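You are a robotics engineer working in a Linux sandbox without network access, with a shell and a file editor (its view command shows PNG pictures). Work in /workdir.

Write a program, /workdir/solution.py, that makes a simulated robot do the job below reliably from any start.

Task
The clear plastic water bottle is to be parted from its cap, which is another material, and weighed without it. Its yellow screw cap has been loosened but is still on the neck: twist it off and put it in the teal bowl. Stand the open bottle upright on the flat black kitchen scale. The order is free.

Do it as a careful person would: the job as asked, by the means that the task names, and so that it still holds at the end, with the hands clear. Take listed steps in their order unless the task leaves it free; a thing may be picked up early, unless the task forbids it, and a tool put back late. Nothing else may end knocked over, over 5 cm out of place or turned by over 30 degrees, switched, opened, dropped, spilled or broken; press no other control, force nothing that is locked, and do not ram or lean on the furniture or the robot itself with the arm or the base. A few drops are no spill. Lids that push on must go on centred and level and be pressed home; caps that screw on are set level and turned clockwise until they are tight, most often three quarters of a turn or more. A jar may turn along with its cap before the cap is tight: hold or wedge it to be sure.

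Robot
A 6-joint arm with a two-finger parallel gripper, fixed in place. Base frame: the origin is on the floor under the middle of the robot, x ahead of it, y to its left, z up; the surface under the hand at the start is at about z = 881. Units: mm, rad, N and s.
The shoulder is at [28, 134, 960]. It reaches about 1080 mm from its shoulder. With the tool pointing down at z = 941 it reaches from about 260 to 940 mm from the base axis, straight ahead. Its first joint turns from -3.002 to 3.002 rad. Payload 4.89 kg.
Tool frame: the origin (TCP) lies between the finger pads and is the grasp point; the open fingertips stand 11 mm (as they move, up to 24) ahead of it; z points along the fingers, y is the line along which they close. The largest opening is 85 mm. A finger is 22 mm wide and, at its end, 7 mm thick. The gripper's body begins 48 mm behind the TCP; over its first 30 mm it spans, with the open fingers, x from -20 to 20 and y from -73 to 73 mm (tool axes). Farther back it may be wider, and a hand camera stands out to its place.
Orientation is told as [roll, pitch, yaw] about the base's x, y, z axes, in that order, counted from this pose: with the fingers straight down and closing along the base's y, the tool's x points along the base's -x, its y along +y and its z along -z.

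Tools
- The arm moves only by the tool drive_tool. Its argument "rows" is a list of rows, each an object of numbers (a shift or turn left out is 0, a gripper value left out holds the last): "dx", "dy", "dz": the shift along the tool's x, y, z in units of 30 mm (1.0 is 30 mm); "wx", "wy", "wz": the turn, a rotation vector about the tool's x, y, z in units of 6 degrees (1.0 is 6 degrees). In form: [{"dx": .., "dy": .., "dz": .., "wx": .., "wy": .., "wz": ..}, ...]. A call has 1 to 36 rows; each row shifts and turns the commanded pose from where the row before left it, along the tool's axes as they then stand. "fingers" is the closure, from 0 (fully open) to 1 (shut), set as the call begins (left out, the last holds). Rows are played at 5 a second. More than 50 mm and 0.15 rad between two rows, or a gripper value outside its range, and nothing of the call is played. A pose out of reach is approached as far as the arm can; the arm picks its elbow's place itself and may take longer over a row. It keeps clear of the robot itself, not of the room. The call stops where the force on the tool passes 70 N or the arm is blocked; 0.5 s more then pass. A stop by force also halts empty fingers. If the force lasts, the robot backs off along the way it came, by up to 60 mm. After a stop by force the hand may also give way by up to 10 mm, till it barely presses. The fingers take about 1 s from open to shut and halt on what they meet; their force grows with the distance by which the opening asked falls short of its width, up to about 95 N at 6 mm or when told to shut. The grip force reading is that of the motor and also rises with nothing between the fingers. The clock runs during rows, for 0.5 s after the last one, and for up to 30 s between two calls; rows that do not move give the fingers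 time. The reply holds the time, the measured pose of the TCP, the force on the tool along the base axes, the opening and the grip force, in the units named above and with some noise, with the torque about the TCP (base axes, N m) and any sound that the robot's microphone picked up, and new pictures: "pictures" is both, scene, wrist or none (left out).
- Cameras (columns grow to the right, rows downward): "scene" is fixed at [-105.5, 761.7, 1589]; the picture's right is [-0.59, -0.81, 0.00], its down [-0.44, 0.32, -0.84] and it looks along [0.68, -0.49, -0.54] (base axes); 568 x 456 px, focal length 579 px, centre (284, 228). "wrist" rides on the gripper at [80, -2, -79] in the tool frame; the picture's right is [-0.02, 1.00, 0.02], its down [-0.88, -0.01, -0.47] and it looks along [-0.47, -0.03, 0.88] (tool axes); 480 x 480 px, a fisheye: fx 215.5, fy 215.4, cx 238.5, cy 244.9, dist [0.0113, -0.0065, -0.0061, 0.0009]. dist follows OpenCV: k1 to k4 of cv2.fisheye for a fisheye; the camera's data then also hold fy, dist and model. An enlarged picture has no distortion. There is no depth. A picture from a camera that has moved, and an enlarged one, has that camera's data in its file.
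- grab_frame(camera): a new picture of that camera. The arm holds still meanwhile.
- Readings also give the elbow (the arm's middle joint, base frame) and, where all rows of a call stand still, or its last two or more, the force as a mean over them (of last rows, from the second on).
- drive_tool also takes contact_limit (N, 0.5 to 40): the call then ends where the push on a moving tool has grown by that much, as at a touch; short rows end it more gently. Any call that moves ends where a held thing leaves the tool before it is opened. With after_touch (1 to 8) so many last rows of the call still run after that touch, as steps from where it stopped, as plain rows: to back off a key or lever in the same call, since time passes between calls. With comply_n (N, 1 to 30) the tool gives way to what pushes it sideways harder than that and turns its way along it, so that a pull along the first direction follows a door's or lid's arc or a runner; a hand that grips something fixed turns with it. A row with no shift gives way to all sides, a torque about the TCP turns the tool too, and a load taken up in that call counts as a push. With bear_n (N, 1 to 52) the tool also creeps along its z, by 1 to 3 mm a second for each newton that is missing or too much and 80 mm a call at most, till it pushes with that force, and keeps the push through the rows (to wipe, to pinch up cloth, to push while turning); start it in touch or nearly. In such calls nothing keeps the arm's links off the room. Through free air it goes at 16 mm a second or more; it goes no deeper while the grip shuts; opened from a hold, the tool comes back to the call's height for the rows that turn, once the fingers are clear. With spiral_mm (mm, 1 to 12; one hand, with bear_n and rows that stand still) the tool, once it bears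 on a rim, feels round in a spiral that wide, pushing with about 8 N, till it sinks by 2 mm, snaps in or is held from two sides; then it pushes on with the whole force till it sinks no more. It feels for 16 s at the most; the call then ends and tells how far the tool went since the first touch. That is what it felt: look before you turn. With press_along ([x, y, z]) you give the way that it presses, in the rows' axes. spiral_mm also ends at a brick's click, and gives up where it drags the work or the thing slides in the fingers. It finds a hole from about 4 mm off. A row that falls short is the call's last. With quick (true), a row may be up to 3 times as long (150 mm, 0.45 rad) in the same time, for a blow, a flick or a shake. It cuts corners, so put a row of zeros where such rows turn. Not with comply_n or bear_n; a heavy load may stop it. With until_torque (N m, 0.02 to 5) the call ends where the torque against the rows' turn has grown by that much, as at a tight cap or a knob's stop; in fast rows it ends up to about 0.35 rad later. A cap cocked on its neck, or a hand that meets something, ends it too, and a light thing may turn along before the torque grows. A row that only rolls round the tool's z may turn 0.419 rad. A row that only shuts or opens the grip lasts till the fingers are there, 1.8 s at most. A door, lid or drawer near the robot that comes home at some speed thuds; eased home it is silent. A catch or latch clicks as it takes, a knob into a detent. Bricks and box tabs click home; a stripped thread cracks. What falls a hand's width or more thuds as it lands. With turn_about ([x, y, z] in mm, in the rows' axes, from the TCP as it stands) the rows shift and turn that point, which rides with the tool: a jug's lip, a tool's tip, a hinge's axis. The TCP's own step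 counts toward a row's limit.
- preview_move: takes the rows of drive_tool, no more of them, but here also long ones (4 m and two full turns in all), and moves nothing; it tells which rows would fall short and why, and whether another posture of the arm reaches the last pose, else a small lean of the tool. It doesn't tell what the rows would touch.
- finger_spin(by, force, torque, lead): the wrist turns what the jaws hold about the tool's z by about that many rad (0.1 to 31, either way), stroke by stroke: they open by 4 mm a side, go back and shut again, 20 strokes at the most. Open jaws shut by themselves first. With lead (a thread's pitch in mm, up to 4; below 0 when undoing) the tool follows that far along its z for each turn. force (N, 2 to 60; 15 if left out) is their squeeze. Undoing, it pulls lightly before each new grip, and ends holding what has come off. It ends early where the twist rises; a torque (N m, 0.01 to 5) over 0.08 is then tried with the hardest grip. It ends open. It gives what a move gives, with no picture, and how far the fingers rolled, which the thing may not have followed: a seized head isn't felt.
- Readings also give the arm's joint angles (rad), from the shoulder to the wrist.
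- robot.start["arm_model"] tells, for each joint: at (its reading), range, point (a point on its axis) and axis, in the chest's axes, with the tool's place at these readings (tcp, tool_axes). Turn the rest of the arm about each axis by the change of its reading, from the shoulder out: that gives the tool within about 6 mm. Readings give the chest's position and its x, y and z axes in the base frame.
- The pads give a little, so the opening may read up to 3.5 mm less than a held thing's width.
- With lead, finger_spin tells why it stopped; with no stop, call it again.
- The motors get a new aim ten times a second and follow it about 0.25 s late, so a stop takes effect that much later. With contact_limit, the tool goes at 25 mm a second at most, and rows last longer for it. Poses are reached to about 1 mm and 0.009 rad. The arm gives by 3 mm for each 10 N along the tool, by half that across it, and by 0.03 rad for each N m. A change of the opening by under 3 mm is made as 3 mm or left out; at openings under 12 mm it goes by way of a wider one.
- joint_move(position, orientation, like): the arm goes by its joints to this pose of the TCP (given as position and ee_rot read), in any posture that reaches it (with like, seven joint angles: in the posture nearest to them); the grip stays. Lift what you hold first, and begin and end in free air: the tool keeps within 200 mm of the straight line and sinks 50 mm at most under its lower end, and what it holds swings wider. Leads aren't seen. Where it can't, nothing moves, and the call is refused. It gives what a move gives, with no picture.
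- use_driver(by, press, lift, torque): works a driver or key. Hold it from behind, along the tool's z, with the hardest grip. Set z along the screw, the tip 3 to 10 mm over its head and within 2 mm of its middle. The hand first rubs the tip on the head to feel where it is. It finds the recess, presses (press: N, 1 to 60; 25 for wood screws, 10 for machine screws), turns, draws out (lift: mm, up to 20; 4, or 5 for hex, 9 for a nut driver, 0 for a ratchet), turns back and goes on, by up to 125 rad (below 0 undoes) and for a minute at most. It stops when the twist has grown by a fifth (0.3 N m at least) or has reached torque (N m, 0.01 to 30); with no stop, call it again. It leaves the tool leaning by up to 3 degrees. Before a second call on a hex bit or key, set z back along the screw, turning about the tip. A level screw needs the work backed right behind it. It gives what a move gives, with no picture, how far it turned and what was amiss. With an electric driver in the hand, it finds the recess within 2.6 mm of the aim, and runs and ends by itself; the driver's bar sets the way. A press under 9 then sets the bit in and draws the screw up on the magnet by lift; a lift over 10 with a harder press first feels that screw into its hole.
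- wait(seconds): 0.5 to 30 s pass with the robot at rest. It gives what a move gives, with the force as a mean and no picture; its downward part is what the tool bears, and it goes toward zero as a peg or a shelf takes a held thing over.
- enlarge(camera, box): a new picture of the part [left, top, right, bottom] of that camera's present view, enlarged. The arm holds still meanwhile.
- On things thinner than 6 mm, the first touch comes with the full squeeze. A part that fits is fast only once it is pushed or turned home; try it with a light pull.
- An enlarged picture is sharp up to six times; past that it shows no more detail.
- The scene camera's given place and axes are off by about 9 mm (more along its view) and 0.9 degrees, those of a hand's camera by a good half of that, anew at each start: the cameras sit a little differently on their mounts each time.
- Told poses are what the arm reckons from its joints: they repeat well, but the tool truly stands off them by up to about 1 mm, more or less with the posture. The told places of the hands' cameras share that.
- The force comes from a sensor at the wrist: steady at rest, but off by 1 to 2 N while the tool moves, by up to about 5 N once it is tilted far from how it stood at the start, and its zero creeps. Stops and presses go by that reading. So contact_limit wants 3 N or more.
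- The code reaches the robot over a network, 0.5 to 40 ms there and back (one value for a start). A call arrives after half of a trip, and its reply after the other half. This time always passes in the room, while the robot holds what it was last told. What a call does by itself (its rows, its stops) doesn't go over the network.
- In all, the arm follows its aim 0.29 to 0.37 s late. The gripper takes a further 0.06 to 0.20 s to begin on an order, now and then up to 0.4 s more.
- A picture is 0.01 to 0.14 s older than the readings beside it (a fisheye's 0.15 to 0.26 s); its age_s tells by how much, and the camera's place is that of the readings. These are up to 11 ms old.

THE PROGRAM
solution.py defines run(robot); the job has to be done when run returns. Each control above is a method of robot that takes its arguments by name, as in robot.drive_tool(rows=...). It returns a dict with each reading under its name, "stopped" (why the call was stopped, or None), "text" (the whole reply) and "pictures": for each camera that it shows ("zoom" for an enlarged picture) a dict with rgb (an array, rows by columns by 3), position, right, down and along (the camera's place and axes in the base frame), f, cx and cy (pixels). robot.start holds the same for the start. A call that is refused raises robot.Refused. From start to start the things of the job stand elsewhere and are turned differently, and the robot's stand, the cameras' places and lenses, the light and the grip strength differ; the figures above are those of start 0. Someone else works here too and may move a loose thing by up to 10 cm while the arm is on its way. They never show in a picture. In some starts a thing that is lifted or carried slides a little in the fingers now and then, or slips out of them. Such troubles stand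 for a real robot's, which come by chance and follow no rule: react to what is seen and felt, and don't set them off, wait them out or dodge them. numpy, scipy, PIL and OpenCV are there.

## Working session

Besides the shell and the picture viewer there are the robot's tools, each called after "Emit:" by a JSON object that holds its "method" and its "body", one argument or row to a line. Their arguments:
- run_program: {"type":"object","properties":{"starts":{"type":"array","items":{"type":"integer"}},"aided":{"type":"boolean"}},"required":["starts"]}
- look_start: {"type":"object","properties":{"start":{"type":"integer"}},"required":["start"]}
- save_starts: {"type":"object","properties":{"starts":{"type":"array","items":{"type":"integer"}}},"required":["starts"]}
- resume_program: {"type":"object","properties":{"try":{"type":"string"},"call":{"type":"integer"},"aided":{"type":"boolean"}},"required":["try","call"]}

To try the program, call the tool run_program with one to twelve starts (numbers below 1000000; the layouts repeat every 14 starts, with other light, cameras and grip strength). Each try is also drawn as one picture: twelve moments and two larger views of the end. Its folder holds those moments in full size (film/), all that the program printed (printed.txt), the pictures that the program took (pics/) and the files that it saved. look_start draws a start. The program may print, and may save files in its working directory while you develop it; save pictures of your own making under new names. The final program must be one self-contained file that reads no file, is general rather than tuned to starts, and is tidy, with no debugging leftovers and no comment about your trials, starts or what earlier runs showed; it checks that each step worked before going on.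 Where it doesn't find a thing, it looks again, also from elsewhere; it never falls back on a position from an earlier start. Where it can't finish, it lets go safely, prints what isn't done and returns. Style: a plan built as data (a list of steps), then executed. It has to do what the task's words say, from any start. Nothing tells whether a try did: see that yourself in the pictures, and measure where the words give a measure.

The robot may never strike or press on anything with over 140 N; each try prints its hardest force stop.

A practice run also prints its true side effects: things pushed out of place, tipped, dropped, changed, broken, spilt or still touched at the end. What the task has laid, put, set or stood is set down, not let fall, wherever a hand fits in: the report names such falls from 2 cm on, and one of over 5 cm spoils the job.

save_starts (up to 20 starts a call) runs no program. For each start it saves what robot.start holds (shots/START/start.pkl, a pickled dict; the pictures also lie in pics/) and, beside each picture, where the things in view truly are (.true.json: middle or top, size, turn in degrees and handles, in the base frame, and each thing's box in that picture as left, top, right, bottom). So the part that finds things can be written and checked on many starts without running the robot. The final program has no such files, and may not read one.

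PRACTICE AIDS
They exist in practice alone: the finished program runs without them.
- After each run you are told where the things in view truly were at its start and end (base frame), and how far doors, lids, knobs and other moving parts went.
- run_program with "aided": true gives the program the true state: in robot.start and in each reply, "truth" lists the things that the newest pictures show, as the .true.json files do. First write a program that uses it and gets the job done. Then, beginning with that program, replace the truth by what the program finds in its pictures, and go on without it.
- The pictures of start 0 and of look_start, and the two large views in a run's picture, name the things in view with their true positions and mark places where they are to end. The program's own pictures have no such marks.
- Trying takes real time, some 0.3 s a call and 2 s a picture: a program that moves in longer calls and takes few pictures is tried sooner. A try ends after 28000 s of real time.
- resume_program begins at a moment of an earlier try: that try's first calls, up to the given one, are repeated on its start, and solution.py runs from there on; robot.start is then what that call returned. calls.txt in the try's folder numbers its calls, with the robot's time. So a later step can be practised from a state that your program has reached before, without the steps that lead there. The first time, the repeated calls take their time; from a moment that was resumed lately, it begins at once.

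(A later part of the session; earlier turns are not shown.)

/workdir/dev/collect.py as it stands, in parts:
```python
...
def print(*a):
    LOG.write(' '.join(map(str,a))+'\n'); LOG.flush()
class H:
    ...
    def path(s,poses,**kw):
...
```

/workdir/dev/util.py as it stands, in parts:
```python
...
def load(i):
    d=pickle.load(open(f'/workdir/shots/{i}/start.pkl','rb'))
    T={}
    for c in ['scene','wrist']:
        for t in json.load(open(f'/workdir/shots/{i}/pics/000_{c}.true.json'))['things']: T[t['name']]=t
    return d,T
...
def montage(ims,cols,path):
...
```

```bash
cd /workdir; ls; echo ------; cat dev/util.py; echo ------; cat dev/lib.py
```

```text
dev
pics
runs
shots
solution.py
start0
------
import json,pickle,numpy as np,cv2
from PIL import Image
def load(i):
    d=pickle.load(open(f'/workdir/shots/{i}/start.pkl','rb'))
    T={}
    for c in ['scene','wrist']:
        for t in json.load(open(f'/workdir/shots/{i}/pics/000_{c}.true.json'))['things']: T[t['name']]=t
    return d,T
def project(pic,P):
    P=np.asarray(P,float); d=P-np.array(pic['position'])
    x=d@np.array(pic['right']);y=d@np.array(pic['down']);z=d@np.array(pic['along'])
    if pic.get('model')=='fisheye':
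        r=np.hypot(x,y)+1e-9; th=np.arctan2(r,z); k=pic['dist']
        td=th*(1+k[0]*th**2+k[1]*th**4+k[2]*th**6+k[3]*th**8)
        return np.stack([pic['cx']+pic['f']*td*x/r,pic['cy']+pic['fy']*td*y/r],-1)
    return np.stack([pic['cx']+pic['f']*x/z,pic['cy']+pic['f']*y/z],-1)
def ortho(pic,z,x0=150,x1=1000,y0=-550,y1=850,s=2.5):
    X,Y=np.meshgrid(np.arange(x1,x0,-s),np.arange(y1,y0,-s),indexing='ij')
    uv=project(pic,np.stack([X,Y,np.full_like(X,z)],-1)).astype(np.float32)
    return cv2.remap(pic['rgb'],uv[...,0]-.5,uv[...,1]-.5,cv2.INTER_LINEAR)
def montage(ims,cols,path):
    H=max(i.shape[0] for i in ims);W=max(i.shape[1] for i in ims)
    rows=(len(ims)+cols-1)//cols
    out=np.zeros((rows*H,cols*W,3),np.uint8)
    for k,im in enumerate(ims):
        if im.ndim==2: im=np.dstack([im]*3)
        out[k//cols*H:k//cols*H+im.shape[0],k%cols*W:k%cols*W+im.shape[1]]=im
    Image.fromarray(out).save(path)
------
import numpy as np, cv2
from scipy.spatial.transform import Rotation as Rot
R0=np.diag([-1.,1.,-1.])
def rot_of(r): return Rot.from_euler('xyz',r['ee_rot']).as_matrix()@R0
def down(yaw): return Rot.from_euler('z',yaw).as_matrix()@R0
def project(pic,P):
    P=np.asarray(P,float); d=P-np.array(pic['position'])
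    x=d@np.array(pic['right']);y=d@np.array(pic['down']);z=d@np.array(pic['along'])
    if pic.get('model')=='fisheye':
        r=np.hypot(x,y)+1e-9; th=np.arctan2(r,z); k=pic['dist']
        td=th*(1+k[0]*th**2+k[1]*th**4+k[2]*th**6+k[3]*th**8)
        return np.stack([pic['cx']+pic['f']*td*x/r,pic['cy']+pic['fy']*td*y/r],-1)
    return np.stack([pic['cx']+pic['f']*x/z,pic['cy']+pic['f']*y/z],-1)
class Arm:
    def __init__(s,robot):
        s.robot=robot; s.last=robot.start
    @property
    def p(s): return np.array(s.last['position'],float)
    @property
    def R(s): return rot_of(s.last)
    def rows(s,p,R,step=25,ang=0.12):
        p0,Ra=s.p,s.R
        rv=Rot.from_matrix(Ra.T@R).as_rotvec()
        n=int(max(1,np.ceil(np.linalg.norm(p-p0)/step),np.ceil(np.linalg.norm(rv)/ang)))
        out=[]
        for i in range(n):
            Ri=Ra@Rot.from_rotvec(rv*i/n).as_matrix()
            d=Ri.T@(p-p0)/n/30; w=np.degrees(rv/n)/6
            out.append(dict(dx=d[0],dy=d[1],dz=d[2],wx=w[0],wy=w[1],wz=w[2]))
        return [{k:float(v) for k,v in r.items()} for r in out]
    def go(s,p,R=None,step=25,ang=0.12,**kw):
        R=s.R if R is None else R
        rows=s.rows(np.array(p,float),R,step,ang)
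        for i in range(0,len(rows),36):
            s.last=s.robot.drive_tool(rows=rows[i:i+36],**kw)
            if s.last['stopped']: break
        print('go',np.round(p,1),'->',s.last['position'],s.last['ee_rot'],'F',s.last['contact_force'],'T',s.last['wrist_torque'],'w',s.last['width'],s.last['grip_force'],s.last['stopped'],'t',s.last['t'])
        return s.last
    def grip(s,width,n=6,**kw):
        s.last=s.robot.drive_tool(rows=[{'dx':0}]*n,fingers=float(np.clip(1-width/85,0,1)),**kw)
        print('grip',width,'->',s.last['position'],'F',s.last['contact_force'],'T',s.last['wrist_torque'],'w',s.last['width'],s.last['grip_force'],s.last['stopped'],'t',s.last['t'])
        return s.last
    def zoom(s,cam,P,half,pic=None):
        pic=pic or s.robot.grab_frame(camera=cam)['pictures'][cam]
        u,v=project(pic,P)
        H,W=pic['rgb'].shape[:2]; u=np.clip(u,half,W-half); v=np.clip(v,half,H-half)
        return s.robot.enlarge(camera=cam,box=[int(u-half),int(v-half),int(u+half),int(v+half)])
def truth(r,name):
    t=r['truth']; t=t['things'] if isinstance(t,dict) else t
    for x in t:
        if x['name']==name: return x
def tilted(az,tilt):
    return Rot.from_euler('z',az).as_matrix()@Rot.from_euler('y',-tilt).as_matrix()@R0
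def show(r,tag=''):
    print(tag,[(x['name'],x['centre'],x['yaw'],x['tilt']) for x in r['truth'] if x['name'] in('lid','water bottle')])
```

```bash
cd /workdir; cat dev/collect.py; ls runs; ls shots/0; cat shots/0/*.true.json | head -80
```

```text
import numpy as np, cv2
from scipy.spatial.transform import Rotation as Rot
R0=np.diag([-1.,1.,-1.])
def rot_of(r): return Rot.from_euler('xyz',r['ee_rot']).as_matrix()@R0
def down(yaw): return Rot.from_euler('z',yaw).as_matrix()@R0
def project(pic,P):
    P=np.asarray(P,float); d=P-np.array(pic['position'])
    x=d@np.array(pic['right']);y=d@np.array(pic['down']);z=d@np.array(pic['along'])
    if pic.get('model')=='fisheye':
        r=np.hypot(x,y)+1e-9; th=np.arctan2(r,z); k=pic['dist']
        td=th*(1+k[0]*th**2+k[1]*th**4+k[2]*th**6+k[3]*th**8)
        return np.stack([pic['cx']+pic['f']*td*x/r,pic['cy']+pic['fy']*td*y/r],-1)
    return np.stack([pic['cx']+pic['f']*x/z,pic['cy']+pic['f']*y/z],-1)
class Arm:
    def __init__(s,robot):
        s.robot=robot; s.last=robot.start
    @property
    def p(s): return np.array(s.last['position'],float)
    @property
    def R(s): return rot_of(s.last)
    def rows(s,p,R,step=25,ang=0.12):
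        p0,Ra=s.p,s.R
        rv=Rot.from_matrix(Ra.T@R).as_rotvec()
        n=int(max(1,np.ceil(np.linalg.norm(p-p0)/step),np.ceil(np.linalg.norm(rv)/ang)))
        out=[]
        for i in range(n):
            Ri=Ra@Rot.from_rotvec(rv*i/n).as_matrix()
            d=Ri.T@(p-p0)/n/30; w=np.degrees(rv/n)/6
            out.append(dict(dx=d[0],dy=d[1],dz=d[2],wx=w[0],wy=w[1],wz=w[2]))
        return [{k:float(v) for k,v in r.items()} for r in out]
    def go(s,p,R=None,step=25,ang=0.12,**kw):
        R=s.R if R is None else R
        rows=s.rows(np.array(p,float),R,step,ang)
        for i in range(0,len(rows),36):
            s.last=s.robot.drive_tool(rows=rows[i:i+36],**kw)
            if s.last['stopped']: break
        print('go',np.round(p,1),'->',s.last['position'],s.last['ee_rot'],'F',s.last['contact_force'],'T',s.last['wrist_torque'],'w',s.last['width'],s.last['grip_force'],s.last['stopped'],'t',s.last['t'])
        return s.last
    def grip(s,width,n=6,**kw):
        s.last=s.robot.drive_tool(rows=[{'dx':0}]*n,fingers=float(np.clip(1-width/85,0,1)),**kw)
        print('grip',width,'->',s.last['position'],'F',s.last['contact_force'],'T',s.last['wrist_torque'],'w',s.last['width'],s.last['grip_force'],s.last['stopped'],'t',s.last['t'])
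        return s.last
    def zoom(s,cam,P,half,pic=None):
        pic=pic or s.robot.grab_frame(camera=cam)['pictures'][cam]
        u,v=project(pic,P)
        H,W=pic['rgb'].shape[:2]; u=np.clip(u,half,W-half); v=np.clip(v,half,H-half)
        return s.robot.enlarge(camera=cam,box=[int(u-half),int(v-half),int(u+half),int(v+half)])
def truth(r,name):
    t=r['truth']; t=t['things'] if isinstance(t,dict) else t
    for x in t:
        if x['name']==name: return x
def tilted(az,tilt):
    return Rot.from_euler('z',az).as_matrix()@Rot.from_euler('y',-tilt).as_matrix()@R0
def show(r,tag=''):
    print(tag,[(x['name'],x['centre'],x['yaw'],x['tilt']) for x in r['truth'] if x['name'] in('lid','water bottle')])
import pickle
UP=np.array([0,0,1.])
LOG=open('log.txt','w')
def print(*a):
    LOG.write(' '.join(map(str,a))+'\n'); LOG.flush()
class H:
    def __init__(s,robot):
        s.robot=robot; s.last=robot.start; s.sync(); s.data=[]; s.T={x['name']:x for x in robot.start['truth']}
    def sync(s): s.p=np.array(s.last['position'],float); s.R=rot_of(s.last)
    def path(s,poses,**kw):
        for i in range(0,len(poses),36):
            rows=[]
            for p,R in poses[i:i+36]:
                d=s.R.T@(p-s.p)/30; w=np.degrees(Rot.from_matrix(s.R.T@R).as_rotvec())/6
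                rows.append(dict(zip(['dx','dy','dz','wx','wy','wz'],map(float,[*d,*w])))); s.p,s.R=p,R
            r=s.last=s.robot.drive_tool(rows=rows,**kw)
            e=np.linalg.norm(s.p-r['position'])
            if r['stopped'] or 'out of reach' in r['text'] or e>2.5:
                print('STOP',r['position'],round(e,1),r['contact_force'],r['width'],r['stopped'],[l for l in r['text'].split('\n') if 'reach' in l or 'sound' in l]); s.sync()
                if r['stopped']: break
        return r
    def go(s,p,R=None,step=25,ang=.12,**kw):
        R=s.R if R is None else R; p=np.array(p,float)
        rv=Rot.from_matrix(s.R.T@R).as_rotvec()
        n=int(max(1,np.ceil(np.linalg.norm(p-s.p)/step),np.ceil(np.linalg.norm(rv)/ang)))
        return s.path([(s.p+(p-s.p)*i/n,s.R@Rot.from_rotvec(rv*i/n).as_matrix()) for i in range(1,n+1)],**kw)
    def grip(s,w,n=4):
        r=s.path([(s.p,s.R)]*n,fingers=1-w/85); return r
    def see(s,tag,P=None,half=None,save=True):
        r=s.robot.grab_frame(camera='wrist'); pic=r['pictures']['wrist']; z=None
        if P is not None:
            u,v=project(pic,P); half=int(np.clip(half*pic['f']/np.linalg.norm(P-pic['position']),30,150))
            u,v=np.clip([u,v],half,480-half).astype(int)
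            z=s.robot.enlarge(camera='wrist',box=[int(u-half),int(v-half),int(u+half),int(v+half)])['pictures']['zoom']
        s.T.update({x['name']:x for x in r['truth']})
        if save: s.data.append(dict(tag=tag,pic=pic,zoom=z,p=s.last['position'],rot=s.last['ee_rot'],width=s.last['width'],T=dict(s.T)))
        f=lambda k:' '.join(str(int(v)) for v in s.T[k]['centre'])+f" y{int(s.T[k]['yaw'])} t{s.T[k]['tilt']}"
        print(tag,'| L',f('lid'),'| B',f('water bottle'),'| z',s.last['position'][2],'F',s.last['contact_force'][2],'w',s.last['width'],s.last['grip_force'],'t',s.last['t'])
    def at(s,k): return np.array(s.T[k].get('centre',s.T[k].get('top')))
def run(robot):
    h=H(robot)
    try: job(h)
    finally: pickle.dump(h.data,open('data.pkl','wb'))
def job(h):
    rad=np.radians
    foot=h.T['water bottle']['foot_top_z'][0]
    n=rad(-42) if h.at('kitchen scale pan')[1]<-100 else 0.
    N=np.array([np.cos(n),np.sin(n),0])
    for i,(az,tl,back,sh) in enumerate([(10,40,130,0),(50,35,80,0),(10,62,80,0),(10,12,70,50),(-35,35,60,0)]):
        R=tilted(n+rad(az),rad(tl)); c=h.at('lid')
        h.go(c-back*R[:,2]-sh*N,R,fingers=1-56/85); h.see(f'cal{i}',c-5*UP,32)
    tilt=rad(35); off=np.array([0,0,15.]); A0,A1=n-rad(35),n+rad(50)
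    def pose(az,z=0): R=tilted(az,tilt); return c-R@off+z*UP,R
    c=h.at('lid'); h.go(*pose(A0),step=10); h.see('at',c-5*UP,32)
    for k,top in enumerate((4.5,6.5)):
        h.grip(27); h.see('grip',save=False)
        h.path([pose(A0+(A1-A0)*t,min(t/0.1,1)*3.5+(top-3.5)*t) for t in np.linspace(0,1,25)[1:]]); h.see('stroke',save=False)
        if k==0:
            h.grip(56); h.see('open',save=False)
            h.path([pose(A1+(A0-A1)*t,4*(1-t)) for t in np.linspace(0,1,16)[1:]]); h.see('at2',c-5*UP,32)
            c=h.at('lid'); h.go(*pose(A0))
    h.go(h.p+25*UP,step=4); h.see('lifted',c,45)
    b=h.at('bead bowl')
    h.go([b[0],b[1],foot+260],down(n)); h.see('bowl0')
    b=h.at('bead bowl')
    h.go([b[0],b[1],foot+110],down(n)); h.see('bowl1',b,90)
    b=h.at('bead bowl')
    h.go([b[0],b[1],foot+55],down(n)); h.go([b[0],b[1],foot+37.5],down(n),step=2,contact_limit=3); h.see('bowl2')
    h.grip(37,n=3); h.go(h.p+90*UP,step=15); h.see('bowl3',b,90);  h.go(h.p+170*UP)
    R=tilted(n+rad(12),tilt); off=np.array([4,0,22.])
    for attempt in range(3):
        for k in range(3):
            c=h.at('water bottle'); c[2]=foot+188; h.go(c-R@off-80*R[:,2],R,fingers=1-56/85); h.see('ring0',c+12*UP,32)
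            if np.linalg.norm(c[:2]-h.at('water bottle')[:2])<2: break
        h.go(c-R@off,R,step=10); h.see('ring1',c+12*UP,32)
        h.grip(14,n=6); h.see('held0',c+12*UP,32)
        r=h.go(h.p+70*UP,step=3); h.see('held1')
        if not r['stopped']: r=h.go(h.p+55*UP,step=8); h.see('held2')
        if not r['stopped']: break
        h.grip(56); h.go(h.p+30*UP)
    q=h.at('kitchen scale pan')+188*UP-R@off
    h.go([*q[:2],h.p[2]],R,step=15); h.see('scale0')
    q=h.at('kitchen scale pan')+188*UP-R@off
    h.go([*q[:2],h.p[2]],R,step=15); h.go(q+35*UP,R,step=12); h.see('scale1')
    h.go(q-8*UP,R,step=2,contact_limit=3); h.see('set')
    h.grip(56); h.go(h.p-90*R[:,2],step=12); h.see('end',h.at('water bottle')+93*UP,32)
    m=(h.at('bead bowl')+h.at('kitchen scale pan'))/2
    h.go([m[0],m[1],foot+380],down(n)); h.see('final')
002_start0
003_start0
004_start0
005_start13
006_start2
006_start9
007_start13
008_start13
008_start3
009_start0
009_start1
009_start10
009_start11
009_start3
009_start4
009_start5
009_start6
009_start7
009_start8
010_start1
011_start1
011_start10
011_start11
011_start20
011_start22
011_start26
011_start7
011_start9
pics
start.pklcat: 'shots/0/*.true.json': No such file or directory
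```

```bash
cd /workdir; cat shots/0/pics/000_scene.true.json | python3 -c "
import json,sys
d=json.load(sys.stdin)
for t in d['things']: print(t)
print([k for k in d])"; python3 -c "
import sys; sys.path.insert(0,'dev')
from util import *
ims=[]
for i in range(20):
    d,T=load(i); ims.append(cv2.resize(d['pictures']['wrist']['rgb'],(360,360),interpolation=cv2.INTER_AREA))
    print(i,np.round(d['position']),np.round(d['ee_rot'],2),{k[:6]:np.round(v.get('centre',v.get('top'))).astype(int).tolist() for k,v in T.items() if k in('lid','bead bowl','kitchen scale pan')})
montage(ims,5,'pics/m_wrist.png')
"; nproc
```

```text
{'name': 'lid', 'centre': [622.0, 581.0, 1094.0], 'size': [32.0, 32.0, 13.0], 'yaw': -92.0, 'tilt': 0, 'foot_top_z': [1087.0, 1100.0], 'box': [74, 242, 98, 262]}
{'name': 'bead bowl', 'centre': [410.0, 343.0, 901.0], 'size': [110.0, 107.0, 41.0], 'yaw': 119.0, 'tilt': 0, 'foot_top_z': [881.0, 922.0], 'box': [266, 333, 336, 391]}
{'name': 'water bottle', 'centre': [622.0, 581.0, 987.0], 'size': [64.0, 64.0, 213.0], 'yaw': -92.0, 'tilt': 0, 'foot_top_z': [881.0, 1094.0], 'box': [73, 255, 126, 370]}
{'name': 'kitchen scale pan', 'top': [551.0, 139.0, 899.0], 'size': [146.0, 140.0], 'yaw': -106.0}
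{'name': 'kitchen scale tare button', 'centre': [436.0, 115.0, 900.0], 'handles': [[436.0, 115.0, 901.0]], 'moves': 'slides', 'axis': [0.0, 0.0, -1.0], 'now': -0.0, 'shut_open': [0.0, 2.0], 'box': [388, 301, 398, 309]}
{'name': 'jar lid', 'centre': [578.0, 373.0, 965.0], 'size': [47.0, 47.0, 15.0], 'yaw': -38.0, 'tilt': 0, 'foot_top_z': [957.0, 972.0], 'box': [214, 275, 242, 299]}
{'name': 'kitchen scale', 'centre': [534.0, 144.0, 890.0], 'size': [170.0, 220.0, 18.0], 'yaw': -106.0, 'tilt': 0, 'foot_top_z': [881.0, 899.0], 'box': [286, 246, 409, 331]}
{'name': 'bead jar', 'centre': [578.0, 373.0, 925.0], 'size': [56.0, 56.0, 88.0], 'yaw': -38.0, 'tilt': 0, 'foot_top_z': [881.0, 969.0], 'box': [212, 292, 246, 333]}
['time_s', 'things']
0 [ 378.  213. 1279.] [ 0.  0. -0.] {'lid': [622, 581, 1094], 'bead b': [410, 343, 901], 'kitche': [551, 139, 899]}
1 [ 163.  352. 1294.] [ 0. -0.  0.] {'lid': [665, 509, 1092], 'bead b': [391, 364, 900], 'kitche': [505, 168, 897]}
2 [ 321.  218. 1303.] [ 0. -0.  0.] {'lid': [729, 431, 1095], 'bead b': [535, 348, 903], 'kitche': [541, 145, 900]}
3 [ 317.  223. 1267.] [0. 0. 0.] {'lid': [510, 586, 1098], 'bead b': [386, 371, 906], 'kitche': [485, 197, 903]}
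4 [ 369.  121. 1302.] [0. 0. 0.] {'lid': [593, 585, 1083], 'bead b': [512, 428, 891], 'kitche': [560, 272, 888]}
5 [ 272.  277. 1306.] [0. 0. 0.] {'lid': [729, 470, 1087], 'bead b': [468, 282, 895], 'kitche': [549, 86, 892]}
6 [ 384.  -58. 1287.] [-0. -0.  0.] {'lid': [601, 558, 1084], 'bead b': [444, 324, 892], 'kitche': [569, 116, 889]}
7 [  72.  381. 1310.] [0. 0. 0.] {'lid': [445, 675, 1093], 'bead b': [361, 424, 901], 'kitche': [535, 224, 898]}
8 [ 467.   82. 1244.] [0. 0. 0.] {'lid': [664, 602, 1090], 'bead b': [417, 383, 898], 'kitche': [598, 194, 895]}
9 [ 328.  206. 1313.] [0. 0. 0.] {'lid': [712, 556, 1088], 'bead b': [476, 403, 895], 'kitche': [570, 158, 893]}
10 [ 368. -124. 1352.] [ 0. -0. -0.] {'lid': [853, -93, 1098], 'bead b': [548, 11, 906], 'kitche': [510, -246, 903]}
11 [ 388.    9. 1312.] [0. 0. 0.] {'lid': [483, 614, 1097], 'bead b': [325, 359, 904], 'kitche': [479, 210, 902]}
12 [ 145.  360. 1310.] [ 0. -0.  0.] {'lid': [678, 437, 1097], 'bead b': [469, 327, 904], 'kitche': [556, 144, 902]}
13 [ 388.  -23. 1347.] [0.   0.   0.01] {'lid': [579, 448, 1096], 'bead b': [500, 298, 904], 'kitche': [545, 130, 901]}
14 [ 272.  363. 1290.] [ 0. -0.  0.] {'lid': [622, 581, 1094], 'bead b': [410, 343, 901], 'kitche': [551, 139, 899]}
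15 [ 472.   46. 1274.] [0. 0. 0.] {'lid': [665, 509, 1092], 'bead b': [391, 364, 900], 'kitche': [505, 168, 897]}
16 [ 354.  158. 1317.] [ 0. -0.  0.] {'lid': [729, 431, 1095], 'bead b': [535, 348, 903], 'kitche': [541, 145, 900]}
17 [ 305.  240. 1306.] [ 0. -0.  0.] {'lid': [510, 586, 1098], 'bead b': [386, 371, 906], 'kitche': [485, 197, 903]}
18 [ 255.  292. 1315.] [ 0.  0. -0.] {'lid': [593, 585, 1083], 'bead b': [512, 428, 891], 'kitche': [560, 272, 888]}
19 [ 124.  368. 1275.] [ 0. -0.  0.] {'lid': [729, 469, 1087], 'bead b': [468, 282, 895], 'kitche': [549, 86, 892]}
2
```

View /workdir/pics/m_wrist.png

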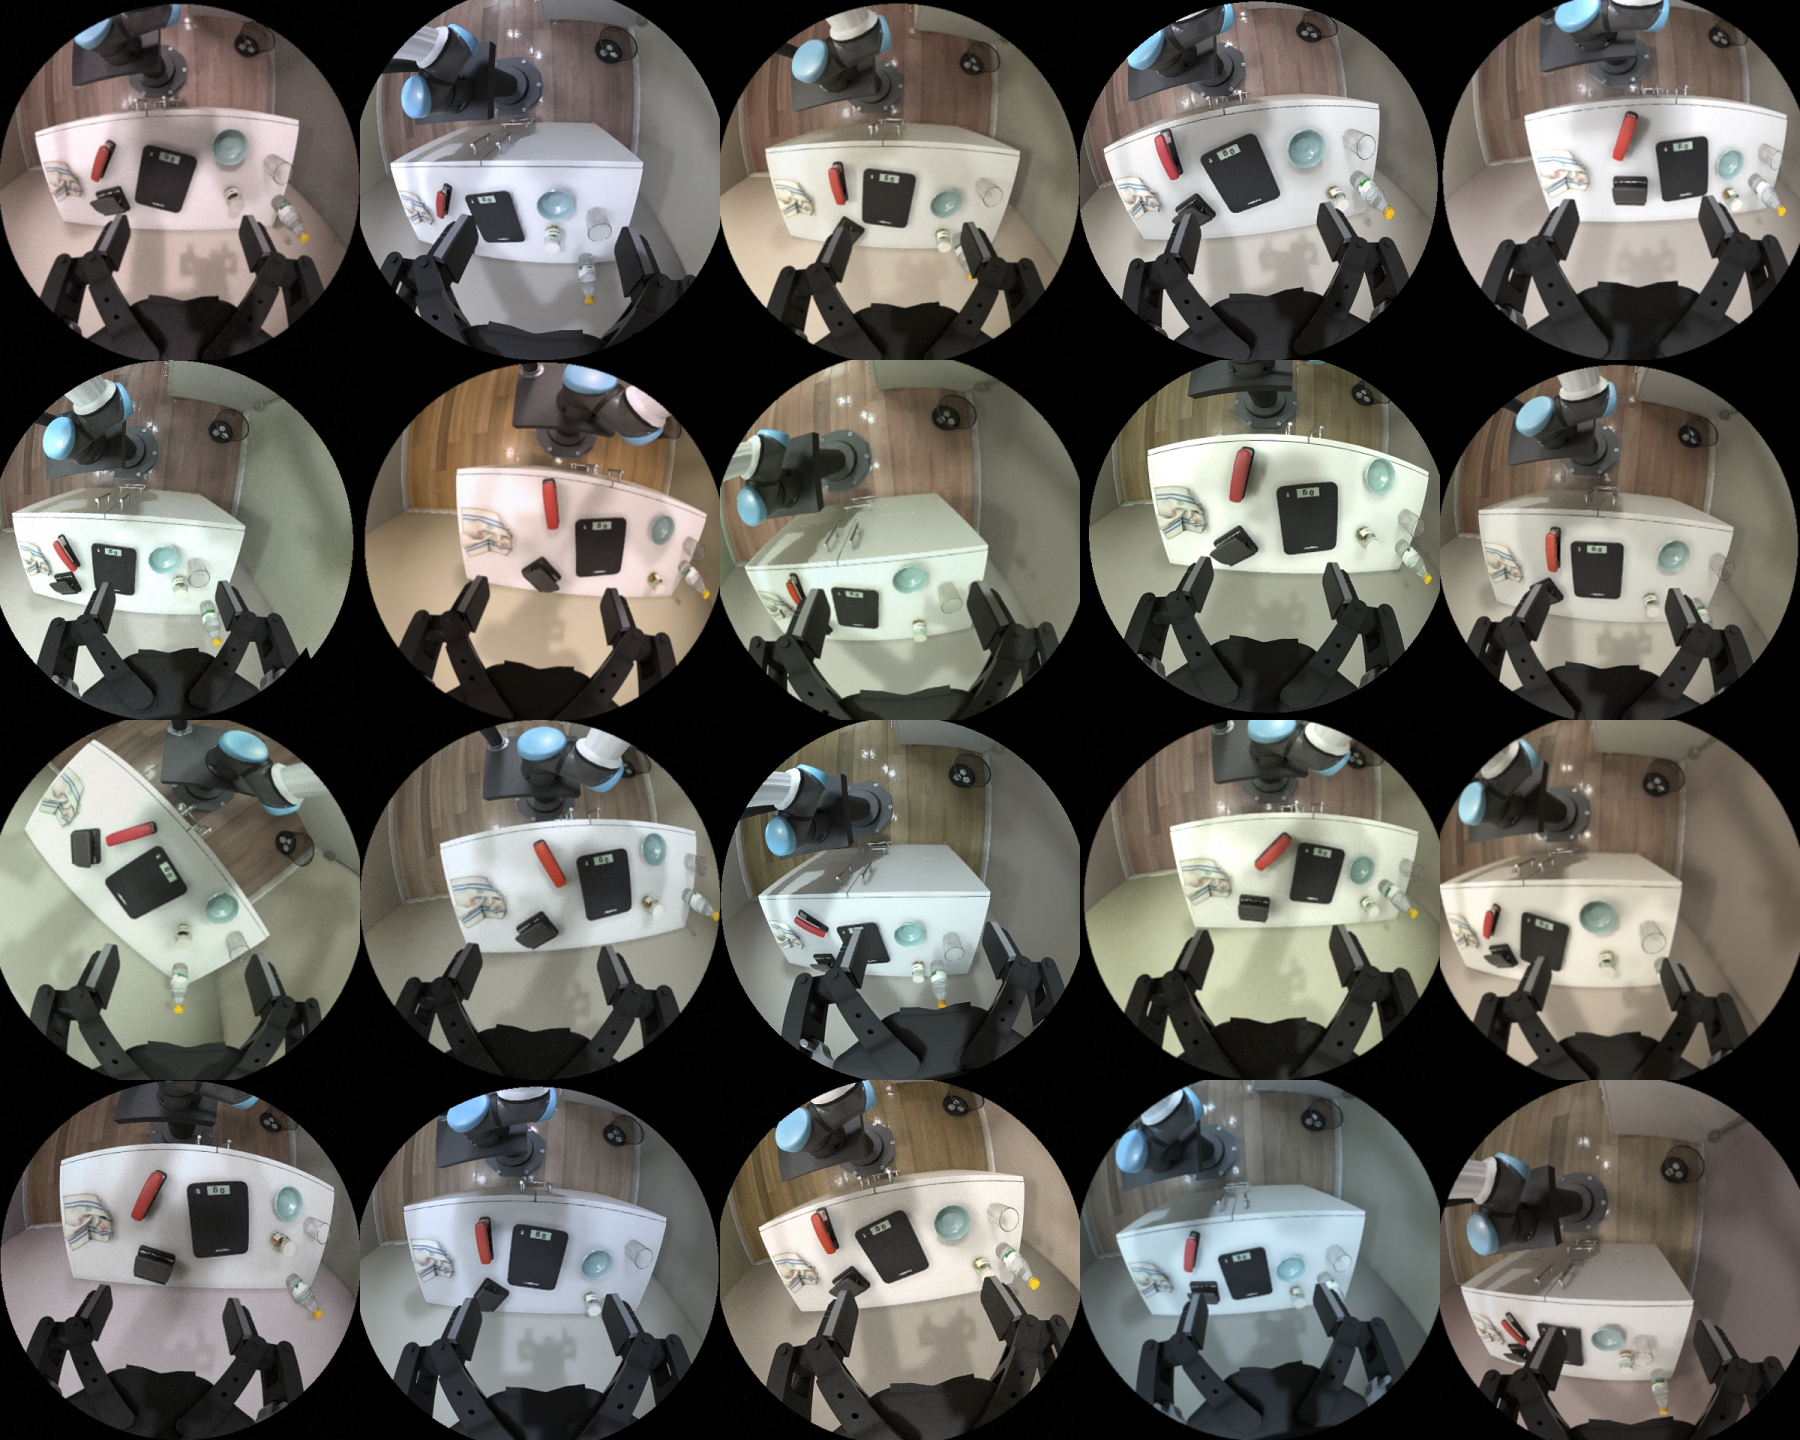

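```bash
cd /workdir; python3 -c "
import sys; sys.path.insert(0,'dev')
from util import *
ims=[]
for i in range(20):
    d,T=load(i); ims.append(cv2.resize(d['pictures']['scene']['rgb'],(355,285),interpolation=cv2.INTER_AREA))
montage(ims,5,'pics/m_scene.png')
"
```

```text
(no output)
```

View /workdir/pics/m_scene.png

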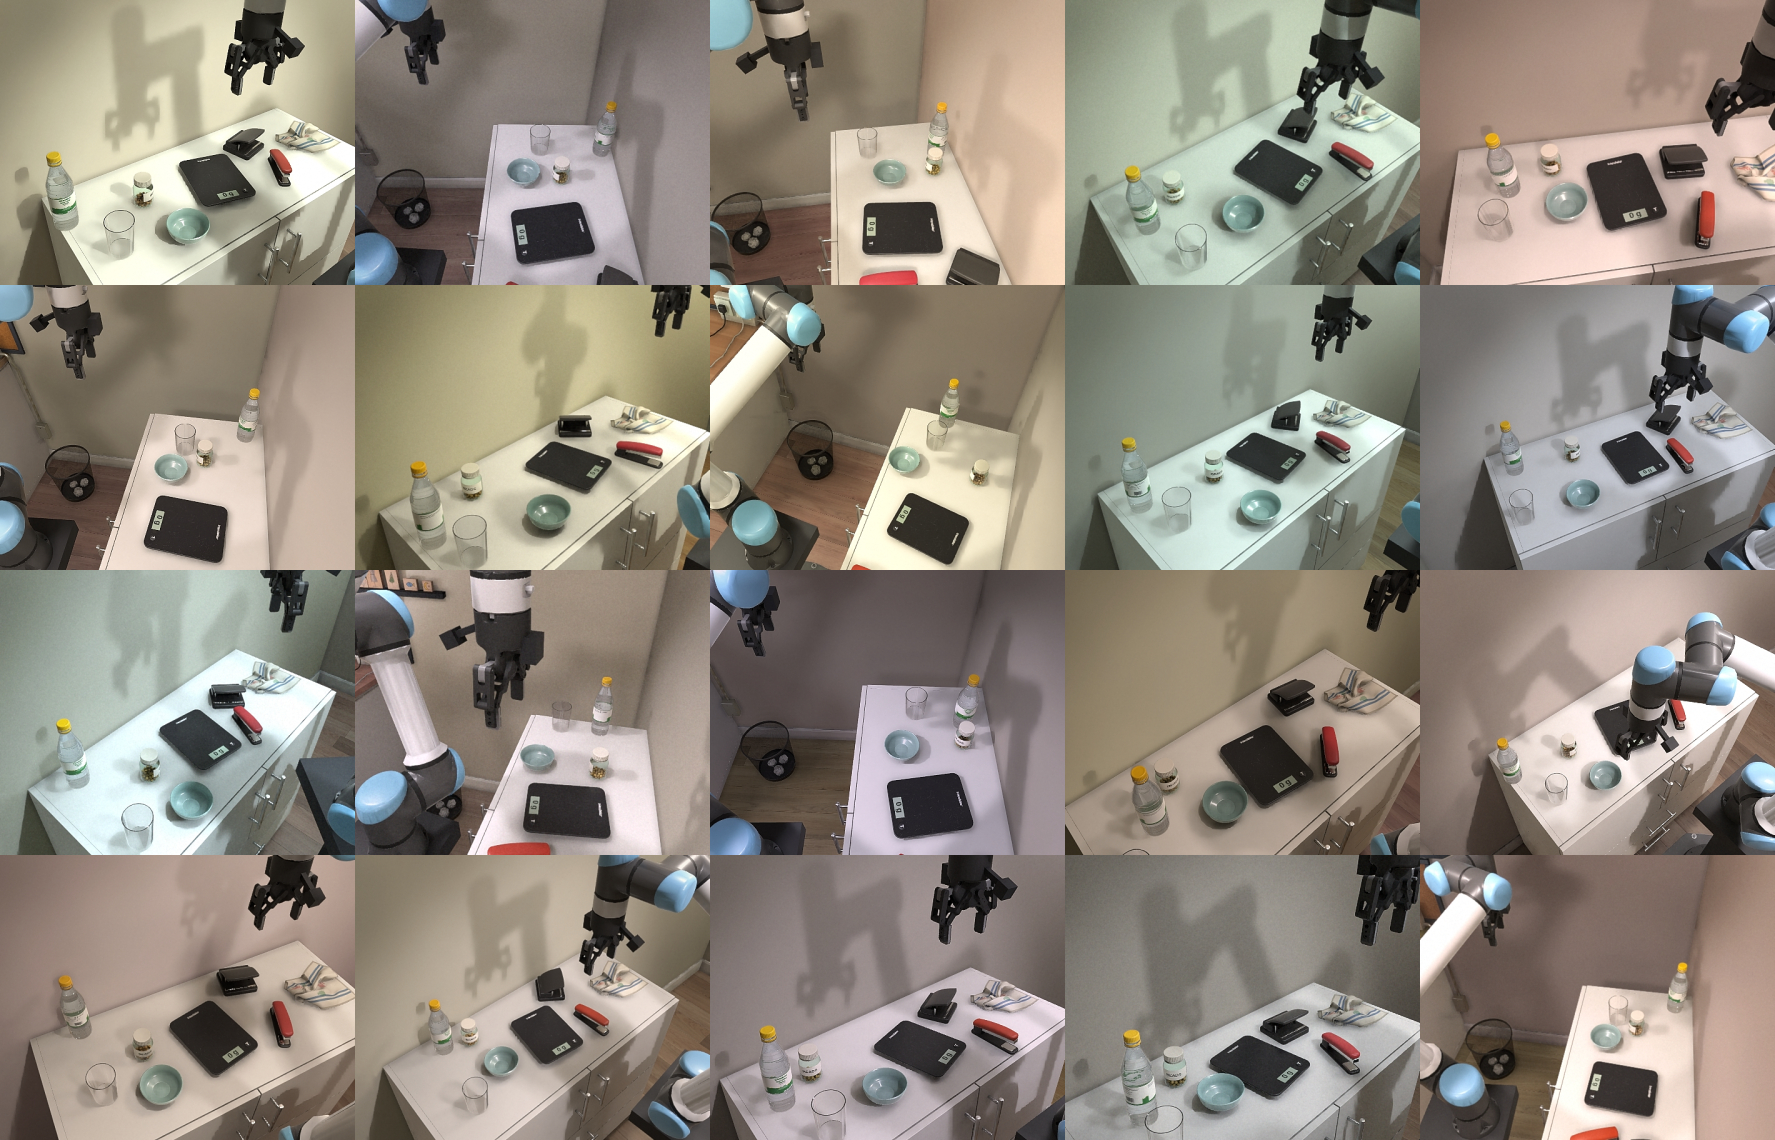

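```bash
cd /workdir; python3 -c "
import sys; sys.path.insert(0,'dev')
from util import *
ims=[]
for s in [1,7,9,11,22,26]:
    D=pickle.load(open(f'runs/011_start{s}/data.pkl','rb'))
    for d in D:
        if d['tag'] in ('cal0','cal1','cal2','cal3','cal4','at','ring0','ring1','held0') and d['zoom'] is not None:
            im=cv2.resize(d['zoom']['rgb'],(200,200),interpolation=cv2.INTER_AREA).copy()
            cv2.putText(im,f\"{s} {d['tag']}\",(2,12),0,.45,(255,0,0),1); ims.append(im)
    print(s,[d['tag'] for d in D], D[0]['zoom']['rgb'].shape)
montage(ims,9,'pics/m_zoom.png')
"
```

```text
1 ['cal0', 'cal1', 'cal2', 'cal3', 'cal4', 'at', 'at2', 'lifted', 'bowl0', 'bowl1', 'bowl2', 'bowl3', 'ring0', 'ring1', 'held0', 'held1', 'held2', 'scale0', 'scale1', 'set', 'end', 'final'] (480, 480, 3)
7 ['cal0', 'cal1', 'cal2', 'cal3', 'cal4', 'at', 'at2', 'lifted', 'bowl0', 'bowl1', 'bowl2', 'bowl3', 'ring0', 'ring1', 'held0', 'held1', 'held2', 'scale0', 'scale1', 'set', 'end', 'final'] (480, 480, 3)
9 ['cal0', 'cal1', 'cal2', 'cal3', 'cal4', 'at', 'at2', 'lifted', 'bowl0', 'bowl1', 'bowl2', 'bowl3', 'ring0', 'ring1', 'held0', 'held1', 'held2', 'scale0', 'scale1', 'set', 'end', 'final'] (480, 480, 3)
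11 ['cal0', 'cal1', 'cal2', 'cal3', 'cal4', 'at', 'at2', 'lifted', 'bowl0', 'bowl1', 'bowl2', 'bowl3', 'ring0', 'ring1', 'held0', 'held1', 'held2', 'scale0', 'scale1', 'set', 'end', 'final'] (480, 480, 3)
22 ['cal0', 'cal1', 'cal2', 'cal3', 'cal4', 'at', 'at2', 'lifted', 'bowl0', 'bowl1', 'bowl2', 'bowl3', 'ring0', 'ring1', 'held0', 'held1', 'held2', 'scale0', 'scale1', 'set', 'end', 'final'] (480, 480, 3)
26 ['cal0', 'cal1', 'cal2', 'cal3', 'cal4', 'at', 'at2', 'lifted', 'bowl0', 'bowl1', 'bowl2', 'bowl3', 'ring0', 'ring1', 'held0', 'held1', 'held2', 'scale0', 'scale1', 'set', 'end', 'final'] (480, 480, 3)
```

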